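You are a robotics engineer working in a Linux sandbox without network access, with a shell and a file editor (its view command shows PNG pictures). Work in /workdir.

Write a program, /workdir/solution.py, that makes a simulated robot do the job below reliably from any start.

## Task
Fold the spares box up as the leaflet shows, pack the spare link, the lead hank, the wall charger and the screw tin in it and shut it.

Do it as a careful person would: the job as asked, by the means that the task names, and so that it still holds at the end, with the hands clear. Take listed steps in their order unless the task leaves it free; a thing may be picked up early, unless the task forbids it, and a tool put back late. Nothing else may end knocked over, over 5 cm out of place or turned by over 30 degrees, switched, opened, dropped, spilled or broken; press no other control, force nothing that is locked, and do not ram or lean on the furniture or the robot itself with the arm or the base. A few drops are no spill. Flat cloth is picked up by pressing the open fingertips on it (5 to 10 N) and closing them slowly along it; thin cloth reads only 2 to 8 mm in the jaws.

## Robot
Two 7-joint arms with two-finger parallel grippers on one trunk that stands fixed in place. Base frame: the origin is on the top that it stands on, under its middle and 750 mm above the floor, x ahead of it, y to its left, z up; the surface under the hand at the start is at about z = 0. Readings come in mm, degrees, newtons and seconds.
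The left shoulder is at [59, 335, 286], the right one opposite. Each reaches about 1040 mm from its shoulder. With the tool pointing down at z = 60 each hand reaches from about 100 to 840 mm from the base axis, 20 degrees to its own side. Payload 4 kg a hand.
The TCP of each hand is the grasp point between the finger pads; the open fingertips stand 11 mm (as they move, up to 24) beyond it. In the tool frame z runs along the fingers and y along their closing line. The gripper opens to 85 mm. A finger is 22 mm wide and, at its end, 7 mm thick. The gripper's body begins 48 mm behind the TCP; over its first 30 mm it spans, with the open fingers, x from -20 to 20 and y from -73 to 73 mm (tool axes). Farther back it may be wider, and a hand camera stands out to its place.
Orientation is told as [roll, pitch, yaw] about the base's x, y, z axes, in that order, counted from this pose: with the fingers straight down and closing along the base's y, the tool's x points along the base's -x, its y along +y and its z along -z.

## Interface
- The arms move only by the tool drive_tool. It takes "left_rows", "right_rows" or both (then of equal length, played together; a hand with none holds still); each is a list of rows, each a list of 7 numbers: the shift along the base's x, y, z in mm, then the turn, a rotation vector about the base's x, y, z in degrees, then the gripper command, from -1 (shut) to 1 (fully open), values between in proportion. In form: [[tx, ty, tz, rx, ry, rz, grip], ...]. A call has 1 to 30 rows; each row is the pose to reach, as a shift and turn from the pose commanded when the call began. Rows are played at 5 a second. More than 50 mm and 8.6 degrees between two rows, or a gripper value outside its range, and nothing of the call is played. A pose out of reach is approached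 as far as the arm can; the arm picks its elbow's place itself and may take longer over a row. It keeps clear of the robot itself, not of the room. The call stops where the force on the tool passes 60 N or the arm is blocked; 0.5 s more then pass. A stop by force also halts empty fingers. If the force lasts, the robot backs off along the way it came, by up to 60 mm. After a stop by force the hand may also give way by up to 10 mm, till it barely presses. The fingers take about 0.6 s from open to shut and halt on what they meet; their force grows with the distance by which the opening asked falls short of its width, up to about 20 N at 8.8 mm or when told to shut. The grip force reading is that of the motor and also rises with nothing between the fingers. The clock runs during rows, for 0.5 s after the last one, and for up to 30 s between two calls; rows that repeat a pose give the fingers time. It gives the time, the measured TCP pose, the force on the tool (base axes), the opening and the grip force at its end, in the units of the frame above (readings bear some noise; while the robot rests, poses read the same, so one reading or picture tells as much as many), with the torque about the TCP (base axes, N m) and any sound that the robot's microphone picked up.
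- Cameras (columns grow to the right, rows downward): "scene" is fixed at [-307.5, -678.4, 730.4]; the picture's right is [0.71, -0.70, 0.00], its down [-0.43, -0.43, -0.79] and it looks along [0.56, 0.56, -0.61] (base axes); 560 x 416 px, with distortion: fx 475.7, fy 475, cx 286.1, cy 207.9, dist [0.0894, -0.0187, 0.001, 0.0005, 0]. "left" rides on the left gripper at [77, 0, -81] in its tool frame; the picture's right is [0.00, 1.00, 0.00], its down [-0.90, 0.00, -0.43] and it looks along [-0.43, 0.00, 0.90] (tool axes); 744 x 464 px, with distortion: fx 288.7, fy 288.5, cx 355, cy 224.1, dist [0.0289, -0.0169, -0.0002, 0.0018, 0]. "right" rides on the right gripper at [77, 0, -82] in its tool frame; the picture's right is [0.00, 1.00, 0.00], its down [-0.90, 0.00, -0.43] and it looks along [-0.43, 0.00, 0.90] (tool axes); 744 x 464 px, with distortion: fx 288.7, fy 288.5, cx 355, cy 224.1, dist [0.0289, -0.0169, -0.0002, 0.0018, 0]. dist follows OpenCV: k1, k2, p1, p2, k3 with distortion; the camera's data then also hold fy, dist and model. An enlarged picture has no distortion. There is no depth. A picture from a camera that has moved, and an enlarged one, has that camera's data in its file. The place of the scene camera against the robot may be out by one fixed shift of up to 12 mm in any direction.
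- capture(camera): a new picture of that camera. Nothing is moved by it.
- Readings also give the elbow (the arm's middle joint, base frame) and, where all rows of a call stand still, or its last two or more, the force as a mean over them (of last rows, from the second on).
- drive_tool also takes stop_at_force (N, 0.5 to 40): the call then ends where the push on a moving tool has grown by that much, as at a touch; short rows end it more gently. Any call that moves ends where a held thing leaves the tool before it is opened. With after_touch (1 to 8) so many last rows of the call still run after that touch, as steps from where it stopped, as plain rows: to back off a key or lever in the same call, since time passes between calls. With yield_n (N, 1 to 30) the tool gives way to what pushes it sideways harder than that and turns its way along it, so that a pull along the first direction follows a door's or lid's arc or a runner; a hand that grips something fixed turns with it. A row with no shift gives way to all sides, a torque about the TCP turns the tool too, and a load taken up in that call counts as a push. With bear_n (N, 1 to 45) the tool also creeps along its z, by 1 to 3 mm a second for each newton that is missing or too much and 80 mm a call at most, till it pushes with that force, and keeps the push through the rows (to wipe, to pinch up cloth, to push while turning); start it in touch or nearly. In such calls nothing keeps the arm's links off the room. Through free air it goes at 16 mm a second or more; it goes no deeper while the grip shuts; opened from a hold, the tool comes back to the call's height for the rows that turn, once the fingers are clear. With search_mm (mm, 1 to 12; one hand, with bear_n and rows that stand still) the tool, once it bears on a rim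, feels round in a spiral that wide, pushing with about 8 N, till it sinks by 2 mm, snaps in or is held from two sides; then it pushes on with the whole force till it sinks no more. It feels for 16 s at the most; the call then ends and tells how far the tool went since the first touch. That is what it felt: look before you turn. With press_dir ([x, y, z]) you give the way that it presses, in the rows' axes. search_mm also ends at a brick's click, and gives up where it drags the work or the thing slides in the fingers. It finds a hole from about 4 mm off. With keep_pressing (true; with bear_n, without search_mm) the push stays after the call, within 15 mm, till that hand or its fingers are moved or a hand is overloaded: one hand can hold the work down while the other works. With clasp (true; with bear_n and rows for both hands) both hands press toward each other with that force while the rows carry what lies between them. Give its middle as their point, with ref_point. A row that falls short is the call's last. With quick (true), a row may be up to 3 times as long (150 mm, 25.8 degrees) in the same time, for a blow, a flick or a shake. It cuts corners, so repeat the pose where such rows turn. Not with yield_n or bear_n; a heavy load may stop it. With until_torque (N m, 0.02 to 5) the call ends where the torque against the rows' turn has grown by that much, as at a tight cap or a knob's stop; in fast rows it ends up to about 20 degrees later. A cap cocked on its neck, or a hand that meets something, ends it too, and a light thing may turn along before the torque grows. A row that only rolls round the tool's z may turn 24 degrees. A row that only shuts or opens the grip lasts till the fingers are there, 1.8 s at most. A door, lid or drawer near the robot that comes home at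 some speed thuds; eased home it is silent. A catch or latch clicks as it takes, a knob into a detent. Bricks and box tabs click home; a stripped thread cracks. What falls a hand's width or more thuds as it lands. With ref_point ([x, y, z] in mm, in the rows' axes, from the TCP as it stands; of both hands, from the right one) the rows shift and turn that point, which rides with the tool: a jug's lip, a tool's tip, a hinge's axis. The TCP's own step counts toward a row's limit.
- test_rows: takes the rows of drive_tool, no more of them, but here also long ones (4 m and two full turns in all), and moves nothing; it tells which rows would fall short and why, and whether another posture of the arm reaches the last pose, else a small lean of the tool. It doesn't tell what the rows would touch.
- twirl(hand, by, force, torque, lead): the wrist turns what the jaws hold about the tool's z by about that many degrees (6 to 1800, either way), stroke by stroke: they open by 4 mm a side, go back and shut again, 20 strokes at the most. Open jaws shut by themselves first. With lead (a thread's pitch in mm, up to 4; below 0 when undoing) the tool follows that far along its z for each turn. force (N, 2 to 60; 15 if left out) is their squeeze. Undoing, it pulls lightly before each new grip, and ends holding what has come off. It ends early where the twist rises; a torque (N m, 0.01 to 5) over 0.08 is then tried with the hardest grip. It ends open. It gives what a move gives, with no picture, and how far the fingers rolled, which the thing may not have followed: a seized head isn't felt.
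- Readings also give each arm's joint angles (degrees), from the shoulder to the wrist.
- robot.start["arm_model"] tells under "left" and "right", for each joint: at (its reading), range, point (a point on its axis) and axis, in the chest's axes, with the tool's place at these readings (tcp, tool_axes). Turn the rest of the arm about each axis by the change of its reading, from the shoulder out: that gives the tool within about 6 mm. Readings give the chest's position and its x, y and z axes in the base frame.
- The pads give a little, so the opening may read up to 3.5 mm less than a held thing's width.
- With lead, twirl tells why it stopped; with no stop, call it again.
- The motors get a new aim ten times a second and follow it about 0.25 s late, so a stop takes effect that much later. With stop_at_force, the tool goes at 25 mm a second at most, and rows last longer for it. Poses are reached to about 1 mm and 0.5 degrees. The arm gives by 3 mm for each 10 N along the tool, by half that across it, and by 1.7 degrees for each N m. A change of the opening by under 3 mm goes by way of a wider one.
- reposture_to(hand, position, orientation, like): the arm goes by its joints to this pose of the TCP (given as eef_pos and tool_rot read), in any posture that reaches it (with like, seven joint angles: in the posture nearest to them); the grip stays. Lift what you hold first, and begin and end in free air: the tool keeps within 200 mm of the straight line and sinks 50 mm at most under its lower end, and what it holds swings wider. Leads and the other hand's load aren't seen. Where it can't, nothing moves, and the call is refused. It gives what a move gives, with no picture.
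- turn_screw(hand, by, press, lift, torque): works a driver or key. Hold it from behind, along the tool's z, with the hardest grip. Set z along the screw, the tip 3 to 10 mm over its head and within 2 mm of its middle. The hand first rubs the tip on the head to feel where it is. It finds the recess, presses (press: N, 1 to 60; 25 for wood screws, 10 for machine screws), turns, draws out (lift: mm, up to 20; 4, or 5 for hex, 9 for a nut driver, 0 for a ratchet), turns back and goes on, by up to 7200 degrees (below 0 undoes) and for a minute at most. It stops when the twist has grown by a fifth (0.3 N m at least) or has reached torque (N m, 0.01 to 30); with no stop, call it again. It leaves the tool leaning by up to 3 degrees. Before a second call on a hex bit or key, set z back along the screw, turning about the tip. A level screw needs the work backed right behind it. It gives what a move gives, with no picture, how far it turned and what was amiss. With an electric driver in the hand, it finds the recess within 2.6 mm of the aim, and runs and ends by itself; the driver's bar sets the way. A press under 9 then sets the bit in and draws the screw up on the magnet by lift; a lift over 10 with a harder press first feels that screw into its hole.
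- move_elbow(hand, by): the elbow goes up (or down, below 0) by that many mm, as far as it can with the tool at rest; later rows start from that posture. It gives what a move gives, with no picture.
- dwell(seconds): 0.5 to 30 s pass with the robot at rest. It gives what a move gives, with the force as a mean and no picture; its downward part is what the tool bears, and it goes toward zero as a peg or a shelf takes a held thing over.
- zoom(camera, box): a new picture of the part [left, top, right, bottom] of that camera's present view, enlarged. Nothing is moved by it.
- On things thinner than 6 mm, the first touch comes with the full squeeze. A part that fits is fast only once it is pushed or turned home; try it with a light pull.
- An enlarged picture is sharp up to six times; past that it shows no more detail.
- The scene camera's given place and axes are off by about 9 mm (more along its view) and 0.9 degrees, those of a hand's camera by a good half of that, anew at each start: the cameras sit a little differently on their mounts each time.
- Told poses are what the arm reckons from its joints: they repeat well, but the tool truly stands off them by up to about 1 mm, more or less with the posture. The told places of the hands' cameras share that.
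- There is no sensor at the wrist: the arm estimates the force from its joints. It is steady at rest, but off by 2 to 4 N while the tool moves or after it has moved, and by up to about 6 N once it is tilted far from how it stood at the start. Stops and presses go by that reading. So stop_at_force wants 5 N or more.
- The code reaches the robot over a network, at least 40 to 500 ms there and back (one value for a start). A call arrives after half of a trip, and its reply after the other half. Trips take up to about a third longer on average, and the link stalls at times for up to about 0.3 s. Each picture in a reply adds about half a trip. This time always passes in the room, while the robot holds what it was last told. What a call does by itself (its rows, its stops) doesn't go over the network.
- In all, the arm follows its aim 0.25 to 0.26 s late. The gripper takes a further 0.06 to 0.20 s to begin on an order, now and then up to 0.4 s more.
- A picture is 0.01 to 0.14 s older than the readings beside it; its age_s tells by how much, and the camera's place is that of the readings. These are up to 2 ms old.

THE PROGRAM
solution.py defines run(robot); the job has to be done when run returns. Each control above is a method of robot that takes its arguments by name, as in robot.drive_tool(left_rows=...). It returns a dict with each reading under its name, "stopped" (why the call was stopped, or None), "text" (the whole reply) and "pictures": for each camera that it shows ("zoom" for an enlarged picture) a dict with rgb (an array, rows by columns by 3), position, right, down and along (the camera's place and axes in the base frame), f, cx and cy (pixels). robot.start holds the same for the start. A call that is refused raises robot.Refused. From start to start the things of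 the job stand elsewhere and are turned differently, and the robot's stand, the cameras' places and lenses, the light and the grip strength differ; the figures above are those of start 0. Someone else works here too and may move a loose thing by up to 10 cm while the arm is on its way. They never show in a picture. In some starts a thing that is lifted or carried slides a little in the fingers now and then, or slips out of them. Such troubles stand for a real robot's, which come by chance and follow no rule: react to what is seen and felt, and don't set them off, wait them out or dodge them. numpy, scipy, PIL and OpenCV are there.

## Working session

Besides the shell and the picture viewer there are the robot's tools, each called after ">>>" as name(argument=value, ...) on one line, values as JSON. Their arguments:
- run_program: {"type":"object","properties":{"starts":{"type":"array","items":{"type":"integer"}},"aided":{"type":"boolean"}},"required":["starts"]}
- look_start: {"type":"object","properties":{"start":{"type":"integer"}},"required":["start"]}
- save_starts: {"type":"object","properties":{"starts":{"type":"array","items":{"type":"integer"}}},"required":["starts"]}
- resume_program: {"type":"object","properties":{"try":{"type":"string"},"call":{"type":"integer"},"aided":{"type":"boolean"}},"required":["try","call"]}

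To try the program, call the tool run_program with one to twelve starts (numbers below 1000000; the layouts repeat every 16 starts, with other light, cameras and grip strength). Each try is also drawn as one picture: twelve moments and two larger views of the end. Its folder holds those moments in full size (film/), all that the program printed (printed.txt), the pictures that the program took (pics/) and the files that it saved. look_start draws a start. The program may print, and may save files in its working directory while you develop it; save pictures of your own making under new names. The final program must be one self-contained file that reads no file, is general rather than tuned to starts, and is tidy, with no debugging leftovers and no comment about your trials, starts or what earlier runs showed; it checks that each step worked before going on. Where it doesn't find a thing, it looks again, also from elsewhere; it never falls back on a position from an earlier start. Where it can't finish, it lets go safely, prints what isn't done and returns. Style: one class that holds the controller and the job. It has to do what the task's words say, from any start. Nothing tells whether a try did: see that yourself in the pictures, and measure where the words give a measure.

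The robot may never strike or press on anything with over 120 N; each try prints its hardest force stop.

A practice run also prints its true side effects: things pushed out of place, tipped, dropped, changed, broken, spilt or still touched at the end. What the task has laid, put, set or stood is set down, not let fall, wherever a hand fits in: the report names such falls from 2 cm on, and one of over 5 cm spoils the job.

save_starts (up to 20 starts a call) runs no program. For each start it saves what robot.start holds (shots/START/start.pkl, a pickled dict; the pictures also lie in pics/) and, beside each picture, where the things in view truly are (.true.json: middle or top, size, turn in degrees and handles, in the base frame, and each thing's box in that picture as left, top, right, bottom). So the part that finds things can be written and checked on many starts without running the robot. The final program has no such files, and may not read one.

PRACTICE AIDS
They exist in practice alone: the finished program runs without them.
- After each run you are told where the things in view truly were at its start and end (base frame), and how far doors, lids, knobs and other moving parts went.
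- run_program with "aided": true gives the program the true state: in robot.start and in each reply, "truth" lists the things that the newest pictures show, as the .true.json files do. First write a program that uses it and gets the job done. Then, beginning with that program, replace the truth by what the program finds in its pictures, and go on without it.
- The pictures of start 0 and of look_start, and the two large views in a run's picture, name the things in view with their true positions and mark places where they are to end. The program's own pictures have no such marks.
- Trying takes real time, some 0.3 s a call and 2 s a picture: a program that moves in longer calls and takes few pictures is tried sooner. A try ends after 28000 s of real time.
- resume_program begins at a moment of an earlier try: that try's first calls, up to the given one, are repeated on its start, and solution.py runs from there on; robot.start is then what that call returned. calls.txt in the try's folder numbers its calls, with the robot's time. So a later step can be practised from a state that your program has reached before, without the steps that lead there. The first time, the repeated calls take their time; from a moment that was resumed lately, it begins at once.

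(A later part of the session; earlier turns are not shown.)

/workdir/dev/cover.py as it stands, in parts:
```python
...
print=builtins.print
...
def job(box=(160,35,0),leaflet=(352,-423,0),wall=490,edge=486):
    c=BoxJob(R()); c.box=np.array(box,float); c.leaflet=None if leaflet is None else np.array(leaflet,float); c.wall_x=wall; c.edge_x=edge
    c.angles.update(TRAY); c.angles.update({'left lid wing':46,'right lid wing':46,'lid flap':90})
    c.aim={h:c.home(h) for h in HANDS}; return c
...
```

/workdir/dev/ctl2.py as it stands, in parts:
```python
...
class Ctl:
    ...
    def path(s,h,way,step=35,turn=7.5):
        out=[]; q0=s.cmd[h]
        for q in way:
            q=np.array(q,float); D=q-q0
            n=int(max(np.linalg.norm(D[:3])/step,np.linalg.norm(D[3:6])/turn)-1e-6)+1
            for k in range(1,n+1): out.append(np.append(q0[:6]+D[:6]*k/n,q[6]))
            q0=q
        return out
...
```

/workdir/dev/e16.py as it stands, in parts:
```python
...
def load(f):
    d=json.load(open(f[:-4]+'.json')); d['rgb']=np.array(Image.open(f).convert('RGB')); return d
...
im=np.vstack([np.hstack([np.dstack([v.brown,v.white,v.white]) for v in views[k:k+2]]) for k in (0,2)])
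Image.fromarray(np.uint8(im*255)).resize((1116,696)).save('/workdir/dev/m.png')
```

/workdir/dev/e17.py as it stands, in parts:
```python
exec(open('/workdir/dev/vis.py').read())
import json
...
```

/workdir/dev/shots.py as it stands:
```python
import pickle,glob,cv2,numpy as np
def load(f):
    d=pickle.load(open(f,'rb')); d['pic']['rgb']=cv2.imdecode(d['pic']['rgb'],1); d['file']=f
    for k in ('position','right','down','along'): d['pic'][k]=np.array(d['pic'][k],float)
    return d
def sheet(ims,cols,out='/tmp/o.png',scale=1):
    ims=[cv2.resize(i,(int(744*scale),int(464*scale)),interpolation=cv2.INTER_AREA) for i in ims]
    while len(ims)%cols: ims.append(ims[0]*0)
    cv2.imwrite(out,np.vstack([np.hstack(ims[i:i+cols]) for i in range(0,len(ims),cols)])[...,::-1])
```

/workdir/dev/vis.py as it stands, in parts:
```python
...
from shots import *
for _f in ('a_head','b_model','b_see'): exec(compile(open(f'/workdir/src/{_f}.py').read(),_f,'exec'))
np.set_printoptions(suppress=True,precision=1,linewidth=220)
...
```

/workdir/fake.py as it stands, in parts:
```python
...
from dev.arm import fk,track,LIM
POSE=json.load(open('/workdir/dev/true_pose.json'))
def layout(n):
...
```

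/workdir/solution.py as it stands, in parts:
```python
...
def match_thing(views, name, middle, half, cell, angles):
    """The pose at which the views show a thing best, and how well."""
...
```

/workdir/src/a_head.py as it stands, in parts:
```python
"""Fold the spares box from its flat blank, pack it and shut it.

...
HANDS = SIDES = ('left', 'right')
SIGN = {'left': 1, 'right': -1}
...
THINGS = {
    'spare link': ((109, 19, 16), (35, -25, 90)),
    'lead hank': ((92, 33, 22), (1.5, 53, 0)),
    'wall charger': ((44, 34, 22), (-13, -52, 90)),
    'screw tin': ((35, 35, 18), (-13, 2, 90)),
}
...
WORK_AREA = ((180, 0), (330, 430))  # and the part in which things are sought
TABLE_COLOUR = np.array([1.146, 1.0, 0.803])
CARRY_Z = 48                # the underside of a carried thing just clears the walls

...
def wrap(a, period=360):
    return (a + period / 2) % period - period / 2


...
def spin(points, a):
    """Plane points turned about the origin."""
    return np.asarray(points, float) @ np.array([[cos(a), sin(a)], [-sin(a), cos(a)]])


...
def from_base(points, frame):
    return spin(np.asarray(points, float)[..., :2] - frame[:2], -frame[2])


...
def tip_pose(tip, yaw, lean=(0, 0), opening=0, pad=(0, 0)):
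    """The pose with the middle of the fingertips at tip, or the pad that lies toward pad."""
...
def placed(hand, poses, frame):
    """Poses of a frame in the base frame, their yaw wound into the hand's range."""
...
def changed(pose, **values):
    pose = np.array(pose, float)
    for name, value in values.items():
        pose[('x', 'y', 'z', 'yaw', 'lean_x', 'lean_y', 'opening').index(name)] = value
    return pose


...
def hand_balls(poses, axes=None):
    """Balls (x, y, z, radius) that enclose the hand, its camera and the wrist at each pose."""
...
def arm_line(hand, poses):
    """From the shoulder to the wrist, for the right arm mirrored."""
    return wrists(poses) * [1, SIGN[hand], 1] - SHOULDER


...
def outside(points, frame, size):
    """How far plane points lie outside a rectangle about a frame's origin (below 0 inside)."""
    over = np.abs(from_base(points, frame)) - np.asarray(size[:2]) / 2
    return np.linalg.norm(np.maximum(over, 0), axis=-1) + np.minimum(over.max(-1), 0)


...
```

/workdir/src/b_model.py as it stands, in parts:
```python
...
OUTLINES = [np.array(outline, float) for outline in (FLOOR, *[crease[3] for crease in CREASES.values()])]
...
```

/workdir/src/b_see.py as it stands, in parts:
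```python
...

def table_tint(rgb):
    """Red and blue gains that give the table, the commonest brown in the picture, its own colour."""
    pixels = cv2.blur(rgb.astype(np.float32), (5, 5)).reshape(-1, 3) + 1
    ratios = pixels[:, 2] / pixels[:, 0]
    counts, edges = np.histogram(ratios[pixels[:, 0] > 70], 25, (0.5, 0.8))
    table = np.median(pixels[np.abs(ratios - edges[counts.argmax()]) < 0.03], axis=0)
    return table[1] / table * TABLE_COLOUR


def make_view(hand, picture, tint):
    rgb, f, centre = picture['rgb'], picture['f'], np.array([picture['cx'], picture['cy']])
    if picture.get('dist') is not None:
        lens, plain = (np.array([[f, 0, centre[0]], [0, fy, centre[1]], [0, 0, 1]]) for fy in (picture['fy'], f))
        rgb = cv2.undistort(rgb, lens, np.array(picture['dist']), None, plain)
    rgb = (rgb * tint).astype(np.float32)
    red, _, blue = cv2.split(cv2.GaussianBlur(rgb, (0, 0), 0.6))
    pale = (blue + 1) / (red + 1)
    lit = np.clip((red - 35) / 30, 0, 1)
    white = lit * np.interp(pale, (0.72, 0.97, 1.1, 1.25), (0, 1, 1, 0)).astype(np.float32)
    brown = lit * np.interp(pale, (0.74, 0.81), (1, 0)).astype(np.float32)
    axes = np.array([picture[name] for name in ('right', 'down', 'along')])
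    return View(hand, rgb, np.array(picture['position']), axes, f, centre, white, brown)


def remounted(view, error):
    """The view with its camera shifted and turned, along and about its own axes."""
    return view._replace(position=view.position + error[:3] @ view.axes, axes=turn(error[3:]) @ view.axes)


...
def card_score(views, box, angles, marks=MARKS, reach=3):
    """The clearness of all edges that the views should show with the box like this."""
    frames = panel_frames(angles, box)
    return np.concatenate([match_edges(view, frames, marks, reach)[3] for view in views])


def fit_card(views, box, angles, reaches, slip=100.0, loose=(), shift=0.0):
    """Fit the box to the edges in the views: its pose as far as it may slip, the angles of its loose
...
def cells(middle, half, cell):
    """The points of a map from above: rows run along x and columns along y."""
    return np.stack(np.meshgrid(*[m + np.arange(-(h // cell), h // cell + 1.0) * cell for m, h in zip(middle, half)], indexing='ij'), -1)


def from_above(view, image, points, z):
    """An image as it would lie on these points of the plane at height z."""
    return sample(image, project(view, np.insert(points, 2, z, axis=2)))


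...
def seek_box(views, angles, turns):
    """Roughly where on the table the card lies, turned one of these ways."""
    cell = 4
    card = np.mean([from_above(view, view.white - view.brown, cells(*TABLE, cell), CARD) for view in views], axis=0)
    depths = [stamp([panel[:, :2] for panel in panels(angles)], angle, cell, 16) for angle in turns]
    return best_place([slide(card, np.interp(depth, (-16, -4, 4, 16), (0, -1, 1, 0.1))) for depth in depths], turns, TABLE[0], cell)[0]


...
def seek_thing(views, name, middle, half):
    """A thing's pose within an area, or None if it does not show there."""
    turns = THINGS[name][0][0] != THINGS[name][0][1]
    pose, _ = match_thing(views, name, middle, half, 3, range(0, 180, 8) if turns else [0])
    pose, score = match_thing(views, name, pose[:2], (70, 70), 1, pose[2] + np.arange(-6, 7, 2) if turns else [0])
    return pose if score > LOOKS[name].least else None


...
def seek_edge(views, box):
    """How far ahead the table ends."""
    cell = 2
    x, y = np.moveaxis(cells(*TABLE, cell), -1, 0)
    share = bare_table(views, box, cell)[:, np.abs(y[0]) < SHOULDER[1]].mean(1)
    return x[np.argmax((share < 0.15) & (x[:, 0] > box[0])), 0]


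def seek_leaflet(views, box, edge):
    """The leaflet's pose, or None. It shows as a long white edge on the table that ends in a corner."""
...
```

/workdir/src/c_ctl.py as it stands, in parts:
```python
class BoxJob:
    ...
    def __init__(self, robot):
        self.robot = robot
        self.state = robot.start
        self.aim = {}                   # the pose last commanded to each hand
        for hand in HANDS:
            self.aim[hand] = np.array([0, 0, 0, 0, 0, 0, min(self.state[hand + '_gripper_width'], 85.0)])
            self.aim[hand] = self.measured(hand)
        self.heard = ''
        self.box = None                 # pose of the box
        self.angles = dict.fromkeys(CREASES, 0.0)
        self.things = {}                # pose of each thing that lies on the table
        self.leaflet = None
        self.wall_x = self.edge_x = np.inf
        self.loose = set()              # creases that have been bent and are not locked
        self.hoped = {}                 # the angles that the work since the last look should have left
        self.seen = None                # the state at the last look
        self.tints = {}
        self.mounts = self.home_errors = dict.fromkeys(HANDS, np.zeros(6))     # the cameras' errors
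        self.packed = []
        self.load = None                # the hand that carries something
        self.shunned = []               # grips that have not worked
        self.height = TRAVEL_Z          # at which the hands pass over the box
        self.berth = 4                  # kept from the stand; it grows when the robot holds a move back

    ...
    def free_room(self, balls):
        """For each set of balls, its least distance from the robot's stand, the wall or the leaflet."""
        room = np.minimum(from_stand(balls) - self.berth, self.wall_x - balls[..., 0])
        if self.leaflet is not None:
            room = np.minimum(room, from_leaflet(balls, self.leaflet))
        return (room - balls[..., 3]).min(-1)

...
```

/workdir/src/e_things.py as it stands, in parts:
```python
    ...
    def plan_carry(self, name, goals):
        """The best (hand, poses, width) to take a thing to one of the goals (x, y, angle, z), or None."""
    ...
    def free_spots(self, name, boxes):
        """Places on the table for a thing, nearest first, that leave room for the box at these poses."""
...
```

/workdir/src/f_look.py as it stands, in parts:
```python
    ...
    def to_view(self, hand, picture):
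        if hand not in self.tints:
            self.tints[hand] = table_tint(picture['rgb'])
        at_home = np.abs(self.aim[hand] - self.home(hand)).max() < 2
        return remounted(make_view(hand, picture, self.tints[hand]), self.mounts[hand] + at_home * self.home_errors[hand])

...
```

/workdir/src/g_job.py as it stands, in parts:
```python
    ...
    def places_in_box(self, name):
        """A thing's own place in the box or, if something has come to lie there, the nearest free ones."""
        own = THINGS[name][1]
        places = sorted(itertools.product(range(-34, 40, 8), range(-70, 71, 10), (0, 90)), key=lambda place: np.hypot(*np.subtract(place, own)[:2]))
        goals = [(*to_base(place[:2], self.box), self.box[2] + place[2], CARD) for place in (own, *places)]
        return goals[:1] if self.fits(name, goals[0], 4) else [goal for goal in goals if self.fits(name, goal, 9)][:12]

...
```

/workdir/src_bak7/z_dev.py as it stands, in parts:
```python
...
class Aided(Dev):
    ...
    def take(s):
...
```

```bash
cd /workdir; cat > dev/e18.py <<'E'
import sys; sys.path.insert(0,'/workdir/dev')
from cover import *
import json
from PIL import Image
np.set_printoptions(precision=1,suppress=True)
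def loadp(f):
    d=json.load(open(f[:-4]+'.json')); d['rgb']=np.array(Image.open(f).convert('RGB')); return d
d='/workdir/runs/082_start71/pics/'
V=[make_view(h,loadp(d+f),table_tint(loadp(d+f)['rgb'])) for h,f in (('left','402_left.png'),('right','403_right.png'))]
th={n:seek_thing(V,n,*WORK_AREA) for n in THINGS}; print(th)
c=job((156,26,4),(358,-408,0),497,483); c.things=th
print(c.plan_carry('spare link',c.places_in_box('spare link')))
print(c.free_spots('spare link',[c.box]))
th['spare link']=np.array([120,299,-20.])
print(c.plan_carry('spare link',c.places_in_box('spare link')))
for hand in HANDS:
  for u in (0,14,28,40):
    for a in (0,180):
      row=[]
      for lean in (0,20,27,34,41,48,55):
        l=(lean*(1 if a==0 else -1),0); z=4+.1*lean
        grip=tip_pose([u,0,z],a,spin(l,a),19); take=placed(hand,grip,th['spare link']); w=np.array([changed(take,opening=35,z=z) for z in (take[2],140)])
        line=arm_line(hand,w); yaw=SIGN[hand]*w[:,3]-np.degrees(np.arctan2(line[:,1],line[:,0]))
        row.append('%4.0f/%3.0f/%3.0f'%(c.free_room(hand_balls(w)).min(),np.linalg.norm(line,axis=1).min(),yaw[0]))
      print(hand,u,a,*row)
a=np.hstack([np.array(Image.open(d+f))[:260,250:650] for f in ('402_left.png',)]+[np.array(Image.open(d+'403_right.png'))[:260,344:744]])
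Image.fromarray(a).resize((1400,455)).save('/workdir/dev/m.png')
E
python3 dev/e18.py
```

```text
{'spare link': None, 'lead hank': array([198, 196,   0]), 'wall charger': array([  40, -208,  104]), 'screw tin': array([ 108, -250,    0])}Traceback (most recent call last):
  File "/workdir/dev/e18.py", line 12, in <module>
    print(c.plan_carry('spare link',c.places_in_box('spare link')))
          ~~~~~~~~~~~~^^^^^^^^^^^^^^^^^^^^^^^^^^^^^^^^^^^^^^^^^^^^
  File "/workdir/solution.py", line 1311, in plan_carry
    take = placed(hand, grip, start)
  File "/workdir/solution.py", line 153, in placed
    poses = to_base(poses, frame)
  File "/workdir/solution.py", line 109, in to_base
    points[..., :2] = spin(points[..., :2], frame[2]) + frame[:2]
                                            ~~~~~^^^
TypeError: 'NoneType' object is not subscriptable
```

View /workdir/dev/m.png

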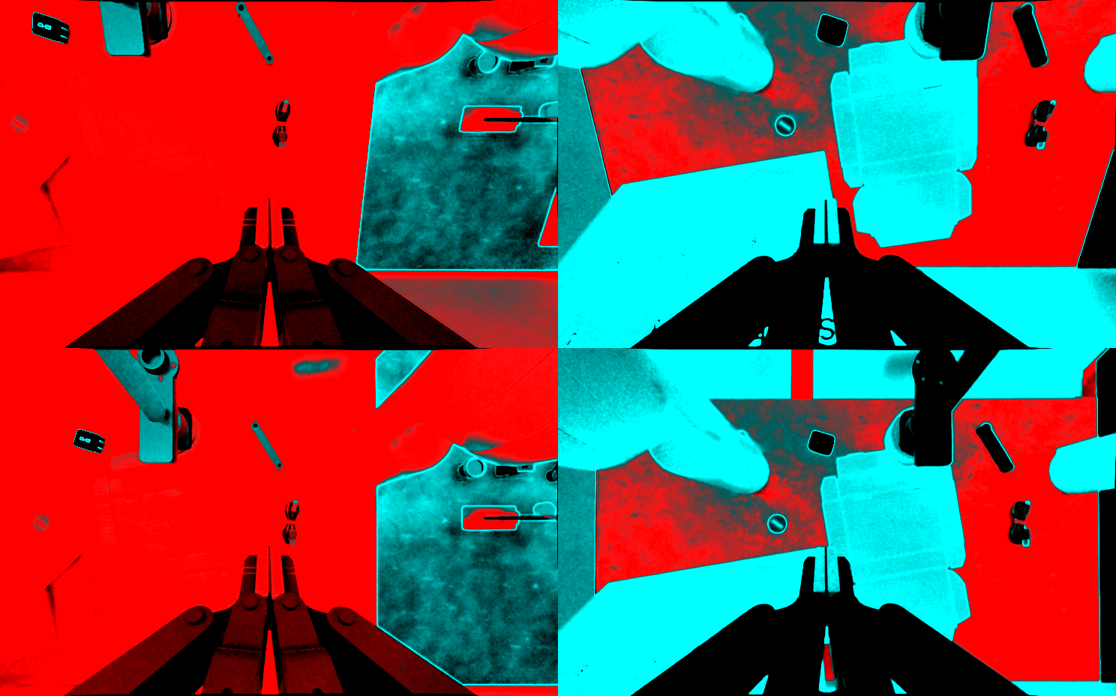

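```bash
cd /workdir; sed -i "s/^print(c.plan_carry('spare link',c.places_in_box('spare link')))$/pass/; s/^print(c.free_spots.*/pass/" dev/e18.py; sed -i "s/^for hand in HANDS:/print(c.plan_carry('spare link',c.places_in_box('spare link'))); print(match_thing(V,'spare link',(120,299),(70,70),1,range(-30,-10,2)))\nfor hand in HANDS:/" dev/e18.py; python3 dev/e18.py; tail -n 22 runs/082_start71/calls.txt | tr '\n' ';'
```

```text
{'spare link': None, 'lead hank': array([198, 196,   0]), 'wall charger': array([  40, -208,  104]), 'screw tin': array([ 108, -250,    0])}
None
(array([118, 301, -20]), np.float32(0.403045))
left 0 0  -64/ 85/  7  -47/184/  3  -30/219/  2  -13/254/  2    4/287/  2   10/320/  2   11/342/  1
left 0 180  -50/ 85/187  -11/184/183    3/219/182    8/254/182    9/287/182   10/320/182   11/342/181
left 14 0  -71/ 97/  6  -33/198/  3  -16/233/  2    1/268/  2   18/301/  2   24/334/  1   25/356/  1
left 14 180  -36/ 97/186    3/198/183   17/233/182   22/268/182   23/301/182   24/334/181   25/356/181
left 28 0  -63/109/  5  -19/212/  2   -3/247/  2   15/282/  2   32/315/  2   38/347/  1   34/370/  1
left 28 180  -22/109/185   17/212/182   31/247/182   36/282/182   37/315/182   38/347/181   34/370/181
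left 40 0  -52/119/  5   -8/224/  2    9/259/  2   27/294/  2   44/327/  2   47/359/  1   22/382/  1
left 40 180  -10/119/185   29/224/182   43/259/182   47/294/182   49/327/182   47/359/181   22/382/181
right 0 0  -64/634/105  -47/614/ 94  -30/612/ 91  -13/612/ 87    4/615/ 84   10/620/ 82   11/623/ 79
right 0 180  -50/634/285  -11/614/274    3/612/271    8/612/267    9/615/264   10/620/262   11/623/259
right 14 0  -71/631/103  -33/613/ 93  -16/612/ 89    1/613/ 86   18/617/ 83   24/623/ 80   25/626/ 78
right 14 180  -36/631/283    3/613/273   17/612/269   22/613/266   23/617/263   24/623/260   25/626/258
right 28 0  -63/628/102  -19/613/ 92   -3/612/ 88   15/614/ 85   32/618/ 82   38/625/ 79   34/629/ 77
right 28 180  -22/628/282   17/613/272   31/612/268   36/614/265   37/618/262   38/625/259   34/629/257
right 40 0  -52/625/101   -8/613/ 90    9/613/ 87   27/615/ 84   44/620/ 81   47/627/ 78   22/632/ 76
right 40 180  -10/625/281   29/613/270   43/613/267   47/615/264   49/620/261   47/627/258   22/632/256
339 765.2 s reposture_to;340 766.1 s drive_tool;341 766.2 s capture;342 768.3 s drive_tool;343 769.0 s drive_tool;344 784.1 s reposture_to;345 786.1 s drive_tool;346 789.4 s drive_tool;347 791.3 s drive_tool;348 792.7 s drive_tool;349 794.9 s drive_tool;350 797.4 s drive_tool;351 799.4 s drive_tool;352 801.4 s drive_tool;353 816.5 s reposture_to;354 818.3 s drive_tool;355 821.2 s reposture_to;356 824.2 s reposture_to;357 824.2 s capture;358 824.3 s capture;359 824.5 s zoom;360 824.6 s zoom;
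```

View /workdir/dev/m.png

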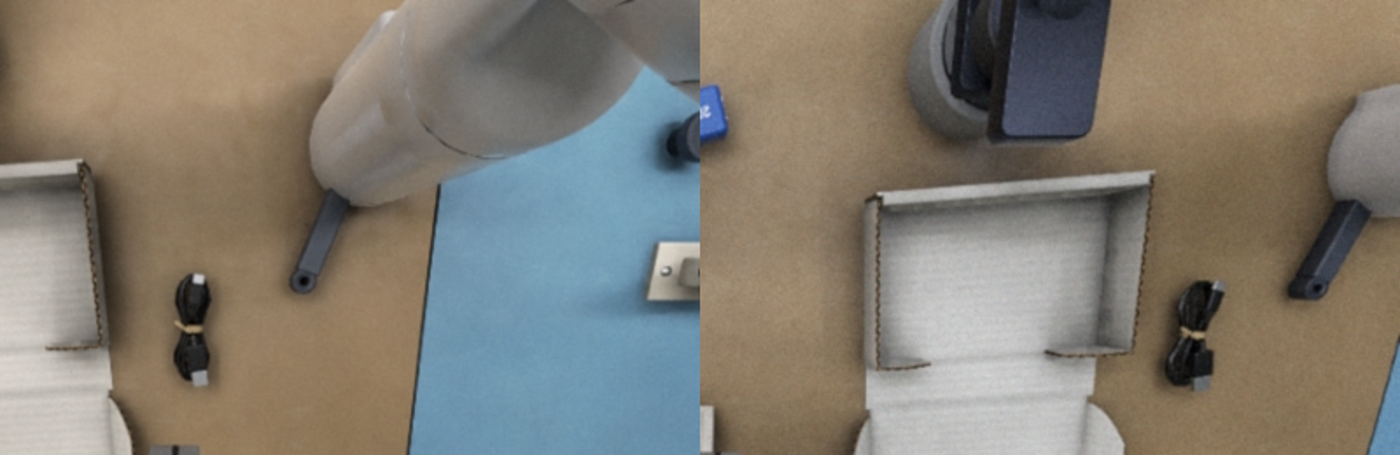

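```bash
cd /workdir; cat > dev/e19.py <<'E'
import sys; sys.path.insert(0,'/workdir')
from solution import *
import json,glob
from PIL import Image
np.set_printoptions(precision=0,suppress=True)
def loadp(f):
    d=json.load(open(f[:-4]+'.json')); d['rgb']=np.array(Image.open(f).convert('RGB')); return d
last=None
for f in sorted(glob.glob('/workdir/runs/082_start71/pics/*_left.png'))[1:]:
    p=loadp(f); v=make_view('left',p,table_tint(p['rgb']))
    q,s=match_thing([v],'spare link',(110,250),(130,130),3,range(152,170,8))
    if last is None or np.abs(q-last)[:2].max()>12: print(f[-12:],np.array(p['position']),q,round(float(s),2),'prev',prev if last is not None else '')
    last=q; prev=f[-12:]
E
python3 dev/e19.py | head -20
```

```text
009_left.png [151. 190. 426.] [ 80 211 160] 0.62 prev 
021_left.png [239. -64. 272.] [125 133 168] 0.04 prev 018_left.png
024_left.png [238.  70. 272.] [ 86 214 160] 0.27 prev 021_left.png
077_left.png [ 160. -103.  218.] [185 226 168] 0.0 prev 068_left.png
086_left.png [151. 191. 426.] [ 80 211 160] 0.62 prev 077_left.png
149_left.png [152. 190. 426.] [119 301 160] 0.35 prev 130_left.png
175_left.png [170.  78. 210.] [197 127 168] 0.06 prev 168_left.png
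187_left.png [151. 191. 427.] [119 301 160] 0.36 prev 175_left.png
238_left.png [356. 125. 218.] [203 142 168] 0.13 prev 232_left.png
246_left.png [152. 190. 427.] [119 301 160] 0.36 prev 238_left.png
253_left.png [169. -49. 219.] [203 133 168] 0.04 prev 246_left.png
261_left.png [152. 190. 427.] [119 301 160] 0.36 prev 253_left.png
268_left.png [356. 123. 219.] [203 142 168] 0.12 prev 261_left.png
275_left.png [152. 189. 427.] [119 301 160] 0.35 prev 268_left.png
347_left.png [443. 141. 210.] [200 205 168] 0.07 prev 340_left.png
364_left.png [152. 189. 427.] [119 301 160] 0.35 prev 347_left.png
371_left.png [183. -63. 219.] [209 145 168] 0.07 prev 364_left.png
379_left.png [152. 190. 426.] [116 301 160] 0.37 prev 371_left.png
```

>>> save_starts(starts=[1020,1021,1022,1023,1024,1025,1026,1027,1028,1029,1030,1031,1032,1033,1034,1035,1036,1037,1038,1039])

```text
shots/1020: start.pkl, pics/000_scene.true.json, pics/000_right.true.json, pics/000_left.true.json
shots/1021: start.pkl, pics/000_scene.true.json, pics/000_right.true.json, pics/000_left.true.json
shots/1022: start.pkl, pics/000_scene.true.json, pics/000_right.true.json, pics/000_left.true.json
shots/1023: start.pkl, pics/000_scene.true.json, pics/000_right.true.json, pics/000_left.true.json
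shots/1024: start.pkl, pics/000_scene.true.json, pics/000_right.true.json, pics/000_left.true.json
shots/1025: start.pkl, pics/000_scene.true.json, pics/000_right.true.json, pics/000_left.true.json
shots/1026: start.pkl, pics/000_scene.true.json, pics/000_right.true.json, pics/000_left.true.json
shots/1027: start.pkl, pics/000_scene.true.json, pics/000_right.true.json, pics/000_left.true.json
shots/1028: start.pkl, pics/000_scene.true.json, pics/000_right.true.json, pics/000_left.true.json
shots/1029: start.pkl, pics/000_scene.true.json, pics/000_right.true.json, pics/000_left.true.json
shots/1030: start.pkl, pics/000_scene.true.json, pics/000_right.true.json, pics/000_left.true.json
shots/1031: start.pkl, pics/000_scene.true.json, pics/000_right.true.json, pics/000_left.true.json
shots/1032: start.pkl, pics/000_scene.true.json, pics/000_right.true.json, pics/000_left.true.json
shots/1033: start.pkl, pics/000_scene.true.json, pics/000_right.true.json, pics/000_left.true.json
shots/1034: start.pkl, pics/000_scene.true.json, pics/000_right.true.json, pics/000_left.true.json
shots/1035: start.pkl, pics/000_scene.true.json, pics/000_right.true.json, pics/000_left.true.json
shots/1036: start.pkl, pics/000_scene.true.json, pics/000_right.true.json, pics/000_left.true.json
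shots/1037: start.pkl, pics/000_scene.true.json, pics/000_right.true.json, pics/000_left.true.json
shots/1038: start.pkl, pics/000_scene.true.json, pics/000_right.true.json, pics/000_left.true.json
shots/1039: start.pkl, pics/000_scene.true.json, pics/000_right.true.json, pics/000_left.true.json
```

>>> save_starts(starts=[1040,1041,1042,1043,1044,1045,1046,1047,1048,1049,1050,1051,1052,1053,1054,1055,1056,1057,1058,1059])

```text
shots/1040: start.pkl, pics/000_scene.true.json, pics/000_right.true.json, pics/000_left.true.json
shots/1041: start.pkl, pics/000_scene.true.json, pics/000_right.true.json, pics/000_left.true.json
shots/1042: start.pkl, pics/000_scene.true.json, pics/000_right.true.json, pics/000_left.true.json
shots/1043: start.pkl, pics/000_scene.true.json, pics/000_right.true.json, pics/000_left.true.json
shots/1044: start.pkl, pics/000_scene.true.json, pics/000_right.true.json, pics/000_left.true.json
shots/1045: start.pkl, pics/000_scene.true.json, pics/000_right.true.json, pics/000_left.true.json
shots/1046: start.pkl, pics/000_scene.true.json, pics/000_right.true.json, pics/000_left.true.json
shots/1047: start.pkl, pics/000_scene.true.json, pics/000_right.true.json, pics/000_left.true.json
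shots/1048: start.pkl, pics/000_scene.true.json, pics/000_right.true.json, pics/000_left.true.json
shots/1049: start.pkl, pics/000_scene.true.json, pics/000_right.true.json, pics/000_left.true.json
shots/1050: start.pkl, pics/000_scene.true.json, pics/000_right.true.json, pics/000_left.true.json
shots/1051: start.pkl, pics/000_scene.true.json, pics/000_right.true.json, pics/000_left.true.json
shots/1052: start.pkl, pics/000_scene.true.json, pics/000_right.true.json, pics/000_left.true.json
shots/1053: start.pkl, pics/000_scene.true.json, pics/000_right.true.json, pics/000_left.true.json
shots/1054: start.pkl, pics/000_scene.true.json, pics/000_right.true.json, pics/000_left.true.json
shots/1055: start.pkl, pics/000_scene.true.json, pics/000_right.true.json, pics/000_left.true.json
start 1056: the simulator could not run this start; take another
shots/1057: start.pkl, pics/000_scene.true.json, pics/000_right.true.json, pics/000_left.true.json
shots/1058: start.pkl, pics/000_scene.true.json, pics/000_right.true.json, pics/000_left.true.json
shots/1059: start.pkl, pics/000_scene.true.json, pics/000_right.true.json, pics/000_left.true.json
```

>>> save_starts(starts=[1060,1061,1062,1063,1064,1065,1066,1067,1068,1069,1070,1071,1072,1073,1074,1075,1076,1077,1078,1079])

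```text
shots/1060: start.pkl, pics/000_scene.true.json, pics/000_right.true.json, pics/000_left.true.json
shots/1061: start.pkl, pics/000_scene.true.json, pics/000_right.true.json, pics/000_left.true.json
shots/1062: start.pkl, pics/000_scene.true.json, pics/000_right.true.json, pics/000_left.true.json
shots/1063: start.pkl, pics/000_scene.true.json, pics/000_right.true.json, pics/000_left.true.json
shots/1064: start.pkl, pics/000_scene.true.json, pics/000_right.true.json, pics/000_left.true.json
shots/1065: start.pkl, pics/000_scene.true.json, pics/000_right.true.json, pics/000_left.true.json
shots/1066: start.pkl, pics/000_scene.true.json, pics/000_right.true.json, pics/000_left.true.json
shots/1067: start.pkl, pics/000_scene.true.json, pics/000_right.true.json, pics/000_left.true.json
shots/1068: start.pkl, pics/000_scene.true.json, pics/000_right.true.json, pics/000_left.true.json
shots/1069: start.pkl, pics/000_scene.true.json, pics/000_right.true.json, pics/000_left.true.json
shots/1070: start.pkl, pics/000_scene.true.json, pics/000_right.true.json, pics/000_left.true.json
shots/1071: start.pkl, pics/000_scene.true.json, pics/000_right.true.json, pics/000_left.true.json
shots/1072: start.pkl, pics/000_scene.true.json, pics/000_right.true.json, pics/000_left.true.json
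shots/1073: start.pkl, pics/000_scene.true.json, pics/000_right.true.json, pics/000_left.true.json
shots/1074: start.pkl, pics/000_scene.true.json, pics/000_right.true.json, pics/000_left.true.json
shots/1075: start.pkl, pics/000_scene.true.json, pics/000_right.true.json, pics/000_left.true.json
shots/1076: start.pkl, pics/000_scene.true.json, pics/000_right.true.json, pics/000_left.true.json
shots/1077: start.pkl, pics/000_scene.true.json, pics/000_right.true.json, pics/000_left.true.json
shots/1078: start.pkl, pics/000_scene.true.json, pics/000_right.true.json, pics/000_left.true.json
shots/1079: start.pkl, pics/000_scene.true.json, pics/000_right.true.json, pics/000_left.true.json
```

>>> save_starts(starts=[1080,1081,1082,1083,1084,1085,1086,1087,1088,1089,1090,1091,1092,1093,1094,1095,1096,1097,1098,1099])

```text
shots/1080: start.pkl, pics/000_scene.true.json, pics/000_right.true.json, pics/000_left.true.json
shots/1081: start.pkl, pics/000_scene.true.json, pics/000_right.true.json, pics/000_left.true.json
shots/1082: start.pkl, pics/000_scene.true.json, pics/000_right.true.json, pics/000_left.true.json
shots/1083: start.pkl, pics/000_scene.true.json, pics/000_right.true.json, pics/000_left.true.json
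shots/1084: start.pkl, pics/000_scene.true.json, pics/000_right.true.json, pics/000_left.true.json
shots/1085: start.pkl, pics/000_scene.true.json, pics/000_right.true.json, pics/000_left.true.json
shots/1086: start.pkl, pics/000_scene.true.json, pics/000_right.true.json, pics/000_left.true.json
shots/1087: start.pkl, pics/000_scene.true.json, pics/000_right.true.json, pics/000_left.true.json
shots/1088: start.pkl, pics/000_scene.true.json, pics/000_right.true.json, pics/000_left.true.json
shots/1089: start.pkl, pics/000_scene.true.json, pics/000_right.true.json, pics/000_left.true.json
shots/1090: start.pkl, pics/000_scene.true.json, pics/000_right.true.json, pics/000_left.true.json
shots/1091: start.pkl, pics/000_scene.true.json, pics/000_right.true.json, pics/000_left.true.json
shots/1092: start.pkl, pics/000_scene.true.json, pics/000_right.true.json, pics/000_left.true.json
shots/1093: start.pkl, pics/000_scene.true.json, pics/000_right.true.json, pics/000_left.true.json
shots/1094: start.pkl, pics/000_scene.true.json, pics/000_right.true.json, pics/000_left.true.json
shots/1095: start.pkl, pics/000_scene.true.json, pics/000_right.true.json, pics/000_left.true.json
shots/1096: start.pkl, pics/000_scene.true.json, pics/000_right.true.json, pics/000_left.true.json
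shots/1097: start.pkl, pics/000_scene.true.json, pics/000_right.true.json, pics/000_left.true.json
shots/1098: start.pkl, pics/000_scene.true.json, pics/000_right.true.json, pics/000_left.true.json
shots/1099: start.pkl, pics/000_scene.true.json, pics/000_right.true.json, pics/000_left.true.json
```

```bash
cd /workdir; ls runs/082_start71/pics | grep png | awk -F_ '$1>=124 && $1<=152' | tr '\n' ' '; python3 - <<'E'
import json,glob
from PIL import Image, ImageDraw
d='/workdir/runs/082_start71/pics/'
fs=[f for f in sorted(glob.glob(d+'*.png')) if 124<=int(f.split('/')[-1][:3])<=150 and 'zoom' not in f]
im=Image.new('RGB',(1500,312*((len(fs)+2)//3)))
for k,f in enumerate(fs):
    a=Image.open(f); a.thumbnail((500,312)); im.paste(a,(k%3*500,k//3*312)); ImageDraw.Draw(im).text((k%3*500+3,k//3*312+3),f[-13:]+str(json.load(open(f[:-4]+'.json'))['position']),fill=(255,255,0))
im.save('/workdir/dev/m.png')
E
cat > dev/e20.py <<'E'
exec(open('/workdir/dev/vis.py').read())
import json
np.set_printoptions(precision=2)
POSE=json.load(open('/workdir/dev/true_pose.json'))
R=[]
for s in range(1000,1100):
    if not os.path.exists(f'/workdir/shots/{s}/start.pkl'): continue
    st=pickle.load(open(f'/workdir/shots/{s}/start.pkl','rb'))
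    T={}
    for f in glob.glob(f'/workdir/shots/{s}/pics/*.true.json'):
        d=json.load(open(f)); d=d if isinstance(d,list) else d.get('things',d)
        for t in d: T[t['name']]=t
    b=T.get('spares box'); box=np.array([*b['centre'][:2],b['yaw']+90.]) if b else np.array(POSE[str(s%16)])
    for h in HANDS:
        v=make_view(h,st['pictures'][h],np.ones(3)); P=cells((200,0),(280,280),3)
        o=np.min([outside(from_base(P,box),(*(q.min(0)+q.max(0))/2,0),np.ptp(q,axis=0)) for q in OUTLINES],axis=0)
        px=from_above(v,v.rgb,P,0); ok=(px.min(2)>45)&(P[...,0]<(470 if abs(wrap(box[2]))<90 else 325))
        c,t=px[ok&(o<-10)],px[ok&(o>15)&(o<80)]
        if min(len(c),len(t))<150: continue
        c,t=np.median(c,0),np.median(t,0)
        R.append((s,h=='left',t[2]/t[0],c[2]/c[0],c[2]/c[0]/(t[2]/t[0])*.7,t[1],c[1],c.max(),t[1]**2/t[0]/t[2]))
R=np.array(R); print(len(R)); print(np.percentile(R,[0,2,25,50,75,98,100],axis=0))
for k in (2,4,5,7): print(k,R[np.argsort(R[:,k])[[0,1,2,-3,-2,-1]]][:,[0,1,k]].tolist().__repr__().replace('.0,',',')[:0],[(int(r[0]),'rl'[int(r[1])],round(r[k],2)) for r in R[np.argsort(R[:,k])[[0,1,2,-3,-2,-1]]].tolist()])
E
python3 dev/e20.py
```

```text
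130_left.png 131_right.png 132_zoom.png 133_zoom.png 137_right.png 149_left.png 150_right.png 151_zoom.png 152_zoom.png 169
[[1000.      0.      0.51    0.77    0.7    78.26  141.9   145.12    0.94]
 [1001.72    0.      0.53    0.83    0.71   90.83  154.83  158.16    1.01]
 [1024.      0.      0.61    0.92    0.99  107.65  185.14  188.75    1.09]
 [1049.      1.      0.66    0.96    1.03  119.14  197.74  200.94    1.12]
 [1075.      1.      0.7     1.      1.06  137.37  216.12  218.87    1.15]
 [1096.64    1.      0.96    1.09    1.11  204.91  247.    253.99    1.21]
 [1099.      1.      1.03    1.15    1.13  219.56  255.    255.      1.27]]
2  [(1032, 'r', 0.51), (1016, 'l', 0.53), (1079, 'r', 0.53), (1068, 'r', 0.98), (1071, 'r', 0.98), (1062, 'r', 1.03)]
4  [(1096, 'r', 0.7), (1068, 'r', 0.7), (1061, 'r', 0.71), (1032, 'r', 1.12), (1023, 'r', 1.12), (1079, 'r', 1.13)]
5  [(1005, 'r', 78.26), (1049, 'l', 89.12), (1040, 'l', 89.41), (1004, 'r', 211.84), (1046, 'r', 214.3), (1096, 'r', 219.56)]
7  [(1049, 'l', 145.12), (1005, 'r', 154.59), (1053, 'r', 155.13), (1055, 'l', 254.56), (1091, 'l', 254.96), (1022, 'r', 255.0)]
```

View /workdir/dev/m.png

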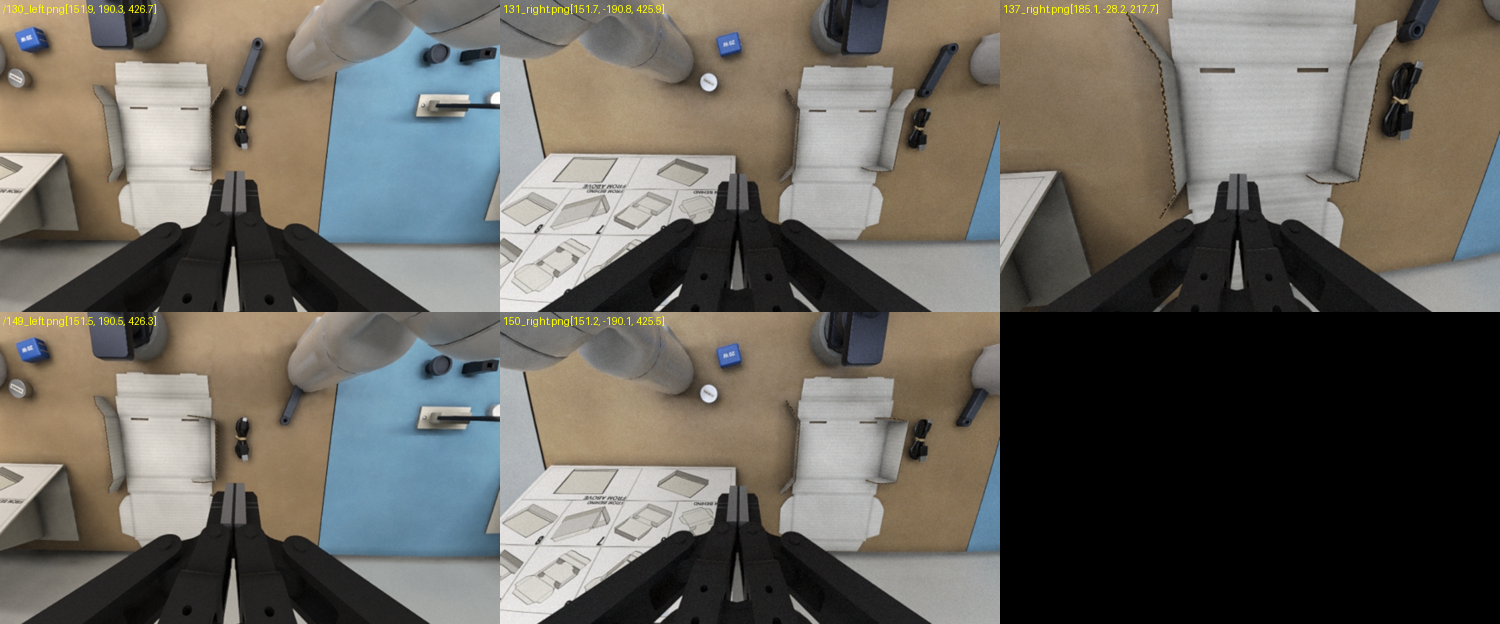

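```bash
cd /workdir; cp -r src /tmp/src_old; python3 - <<'E'
def sub(f,a,b):
    f='/workdir/src/'+f; s=open(f).read(); assert s.count(a)==1,(f,a,s.count(a)); open(f,'w').write(s.replace(a,b))
s=open('/workdir/src/b_see.py').read()
a=s[s.index('def table_tint'):s.index("def make_view")]
sub('b_see.py',a,'''def colour_balance(hand, picture):
    """The gains and the power of the colours that give the table and the blank on it their own."""
    view = make_view(hand, picture, (1, 1))
    pixels = from_above(view, cv2.blur(view.rgb, (3, 3)), cells(*BLANK_AREA, 3), 0).reshape(-1, 3) + 1
    pixels = pixels[(pixels[:, 0] > np.median(pixels[:, 0]) / 2) & (pixels[:, 2] < 1.3 * pixels[:, 0])]
    pale = np.uint8(190 * pixels[:, 2] / pixels[:, 0])
    is_card = pale > cv2.threshold(pale, 0, 1, cv2.THRESH_OTSU)[0]
    table, card = np.median(pixels[~is_card], axis=0), np.median(pixels[is_card], axis=0)
    contrast = card[2] / card[0] * table[0] / table[2]
    return table[1] / table, np.clip(np.log(CARD_CONTRAST) / np.log(contrast), 0.7, 1.4)


''')
sub('b_see.py','def make_view(hand, picture, tint):','def make_view(hand, picture, balance):')
sub('b_see.py','''    rgb = (rgb * tint).astype(np.float32)
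''','''    gains, power = balance
    green = rgb[..., 1:2] + 1.0
    rgb = np.float32(green * TABLE_COLOUR * ((rgb + 1.0) * gains / green) ** power - 1)
''')
sub('a_head.py','''TABLE_COLOUR = np.array([1.146, 1.0, 0.803])
''','''BLANK_AREA = ((190, 0), (150, 260))     # the part between the arms, which shows little but table and card
TABLE_COLOUR = np.array([1.146, 1.0, 0.803])
CARD_CONTRAST = 1.44        # how many times the card's blue over red exceeds the table's
''')
sub('b_see.py','view = make_view(hand, picture, (1, 1))','view = make_view(hand, picture, (1 / TABLE_COLOUR, 1))')
sub('f_look.py','''        if hand not in self.tints:
            self.tints[hand] = table_tint(picture['rgb'])
''','''        if hand not in self.balances:
            self.balances[hand] = colour_balance(hand, picture)
''')
sub('f_look.py','self.tints[hand]), self.mounts','self.balances[hand]), self.mounts')
sub('c_ctl.py','        self.tints = {}\n','        self.balances = {}              # the colour balance of each camera\n')
E
cat > dev/e21.py <<'E'
import sys,glob,json,os,pickle,numpy as np,cv2
sys.path.insert(0,'/workdir/dev')
from PIL import Image
cv2.setNumThreads(1)
def mod(d):
    g={}
    for f in ('a_head','b_model','b_see'): exec(compile(open(f'{d}/{f}.py').read(),f,'exec'),g)
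    return type('M',(),{k:staticmethod(v) if callable(v) else v for k,v in g.items() if not k.startswith('__')})
OLD,NEW=mod('/tmp/src_old'),mod('/workdir/src')
def loadp(f):
    d=json.load(open(f[:-4]+'.json')); d['rgb']=np.array(Image.open(f).convert('RGB')); return d
def homes():
    out={}
    for r in sorted(glob.glob('/workdir/runs/0[6-9]*_start*')):
        fs=[f for f in sorted(glob.glob(r+'/pics/0[0-3]*.png')) if f.endswith(('left.png','right.png')) and '/000_' not in f][:4]
        if len(fs)<4: continue
        ps=[json.load(open(f[:-4]+'.json'))['position'] for f in fs]
        if np.abs(np.abs(ps[0])-[152,190,426]).max()<12 and np.abs(np.abs(ps[2])[1]-170)<8: out[int(r.split('start')[-1])]=fs
    return out
def one(item):
    s,fs=item; P=[loadp(f) for f in fs]; H=['left','right']*2; out=[]
    for M in (OLD,NEW):
        t=[M.table_tint(p['rgb']) if M is OLD else M.colour_balance(h,p) for h,p in zip(H,P[:2])]*2
        V=[M.make_view(h,p,k) for h,p,k in zip(H,P,t)]; flat=dict.fromkeys(M.CREASES,0.)
        box,_,e=M.fit_card(V,M.seek_box(V,flat,range(-180,180,4)),flat,(16,12,8,5,3),shift=5); V=[M.remounted(v,e[v.hand]) for v in V]
        edge=M.seek_edge(V[:2],box); lf=M.seek_leaflet(V,box,edge)
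        th=[]
        for n in M.THINGS:
            turns=n!='screw tin'
            p,_=M.match_thing(V[:2],n,*M.WORK_AREA,3,range(0,180,8) if turns else [0]); p,sc=M.match_thing(V[:2],n,p[:2],(70,70),1,p[2]+np.arange(-6,7,2) if turns else [0]); th.append((*p,sc))
        out.append((box,M.card_score(V,box,flat).mean(),edge,lf,np.array(th)))
    return s,out
if __name__=='__main__':
    import multiprocessing as mp
    np.set_printoptions(precision=2,suppress=True,linewidth=200)
    with mp.Pool(2) as p: R=p.map(one,sorted(homes().items()),1)
    pickle.dump(R,open('/tmp/e21.pkl','wb'))
    for s,(a,b) in R:
        dl=99 if a[3] is None or b[3] is None else np.abs(NEW.wrap(a[3]-b[3],180)).max()
        d=(np.abs(a[0]-b[0]).max(),abs(a[2]-b[2]),dl,np.abs(a[4]-b[4])[:,:2].max())
        if d[0]>1 or d[1]>4 or d[2]>9 or d[3]>3: print(s,np.array(d),a[2],b[2],a[3],b[3],b[1])
    for k in (0,1): print(np.percentile([[o[k][1],*o[k][4][:,3]] for s,o in R if s!=72],[0,10,50],axis=0).T.ravel())
E
time python3 dev/e21.py
```

```text
36 [1.23 0.   3.   2.  ] 484.0 484.0 [ 355.79 -407.53    8.  ] [ 355.79 -404.53    8.  ] 0.7071096366551591
41 [1.1 0.  3.  2. ] 488.0 488.0 [ 371.91 -373.76    4.  ] [ 371.91 -370.76    4.  ] 0.7185649155534728
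72 [459.37 716.    99.     6.  ] -230.0 486.0 None [ 347.5  -382.05   10.  ] 0.7250579379797473
74 [ 1.34  0.   90.    1.  ] 344.0 344.0 [-136.77  371.5   182.  ] [-240.24  254.11   92.  ] 0.9184036819012878
[0.6  0.65 0.72 0.69 0.81 0.9  0.68 0.8  0.89 1.08 1.16 1.23 1.17 1.24 1.36]
[0.63 0.67 0.73 0.69 0.81 0.89 0.65 0.81 0.89 0.96 1.12 1.21 1.18 1.27 1.37]
real	5m2.963s
user	9m44.477s
sys	0m0.959s
```

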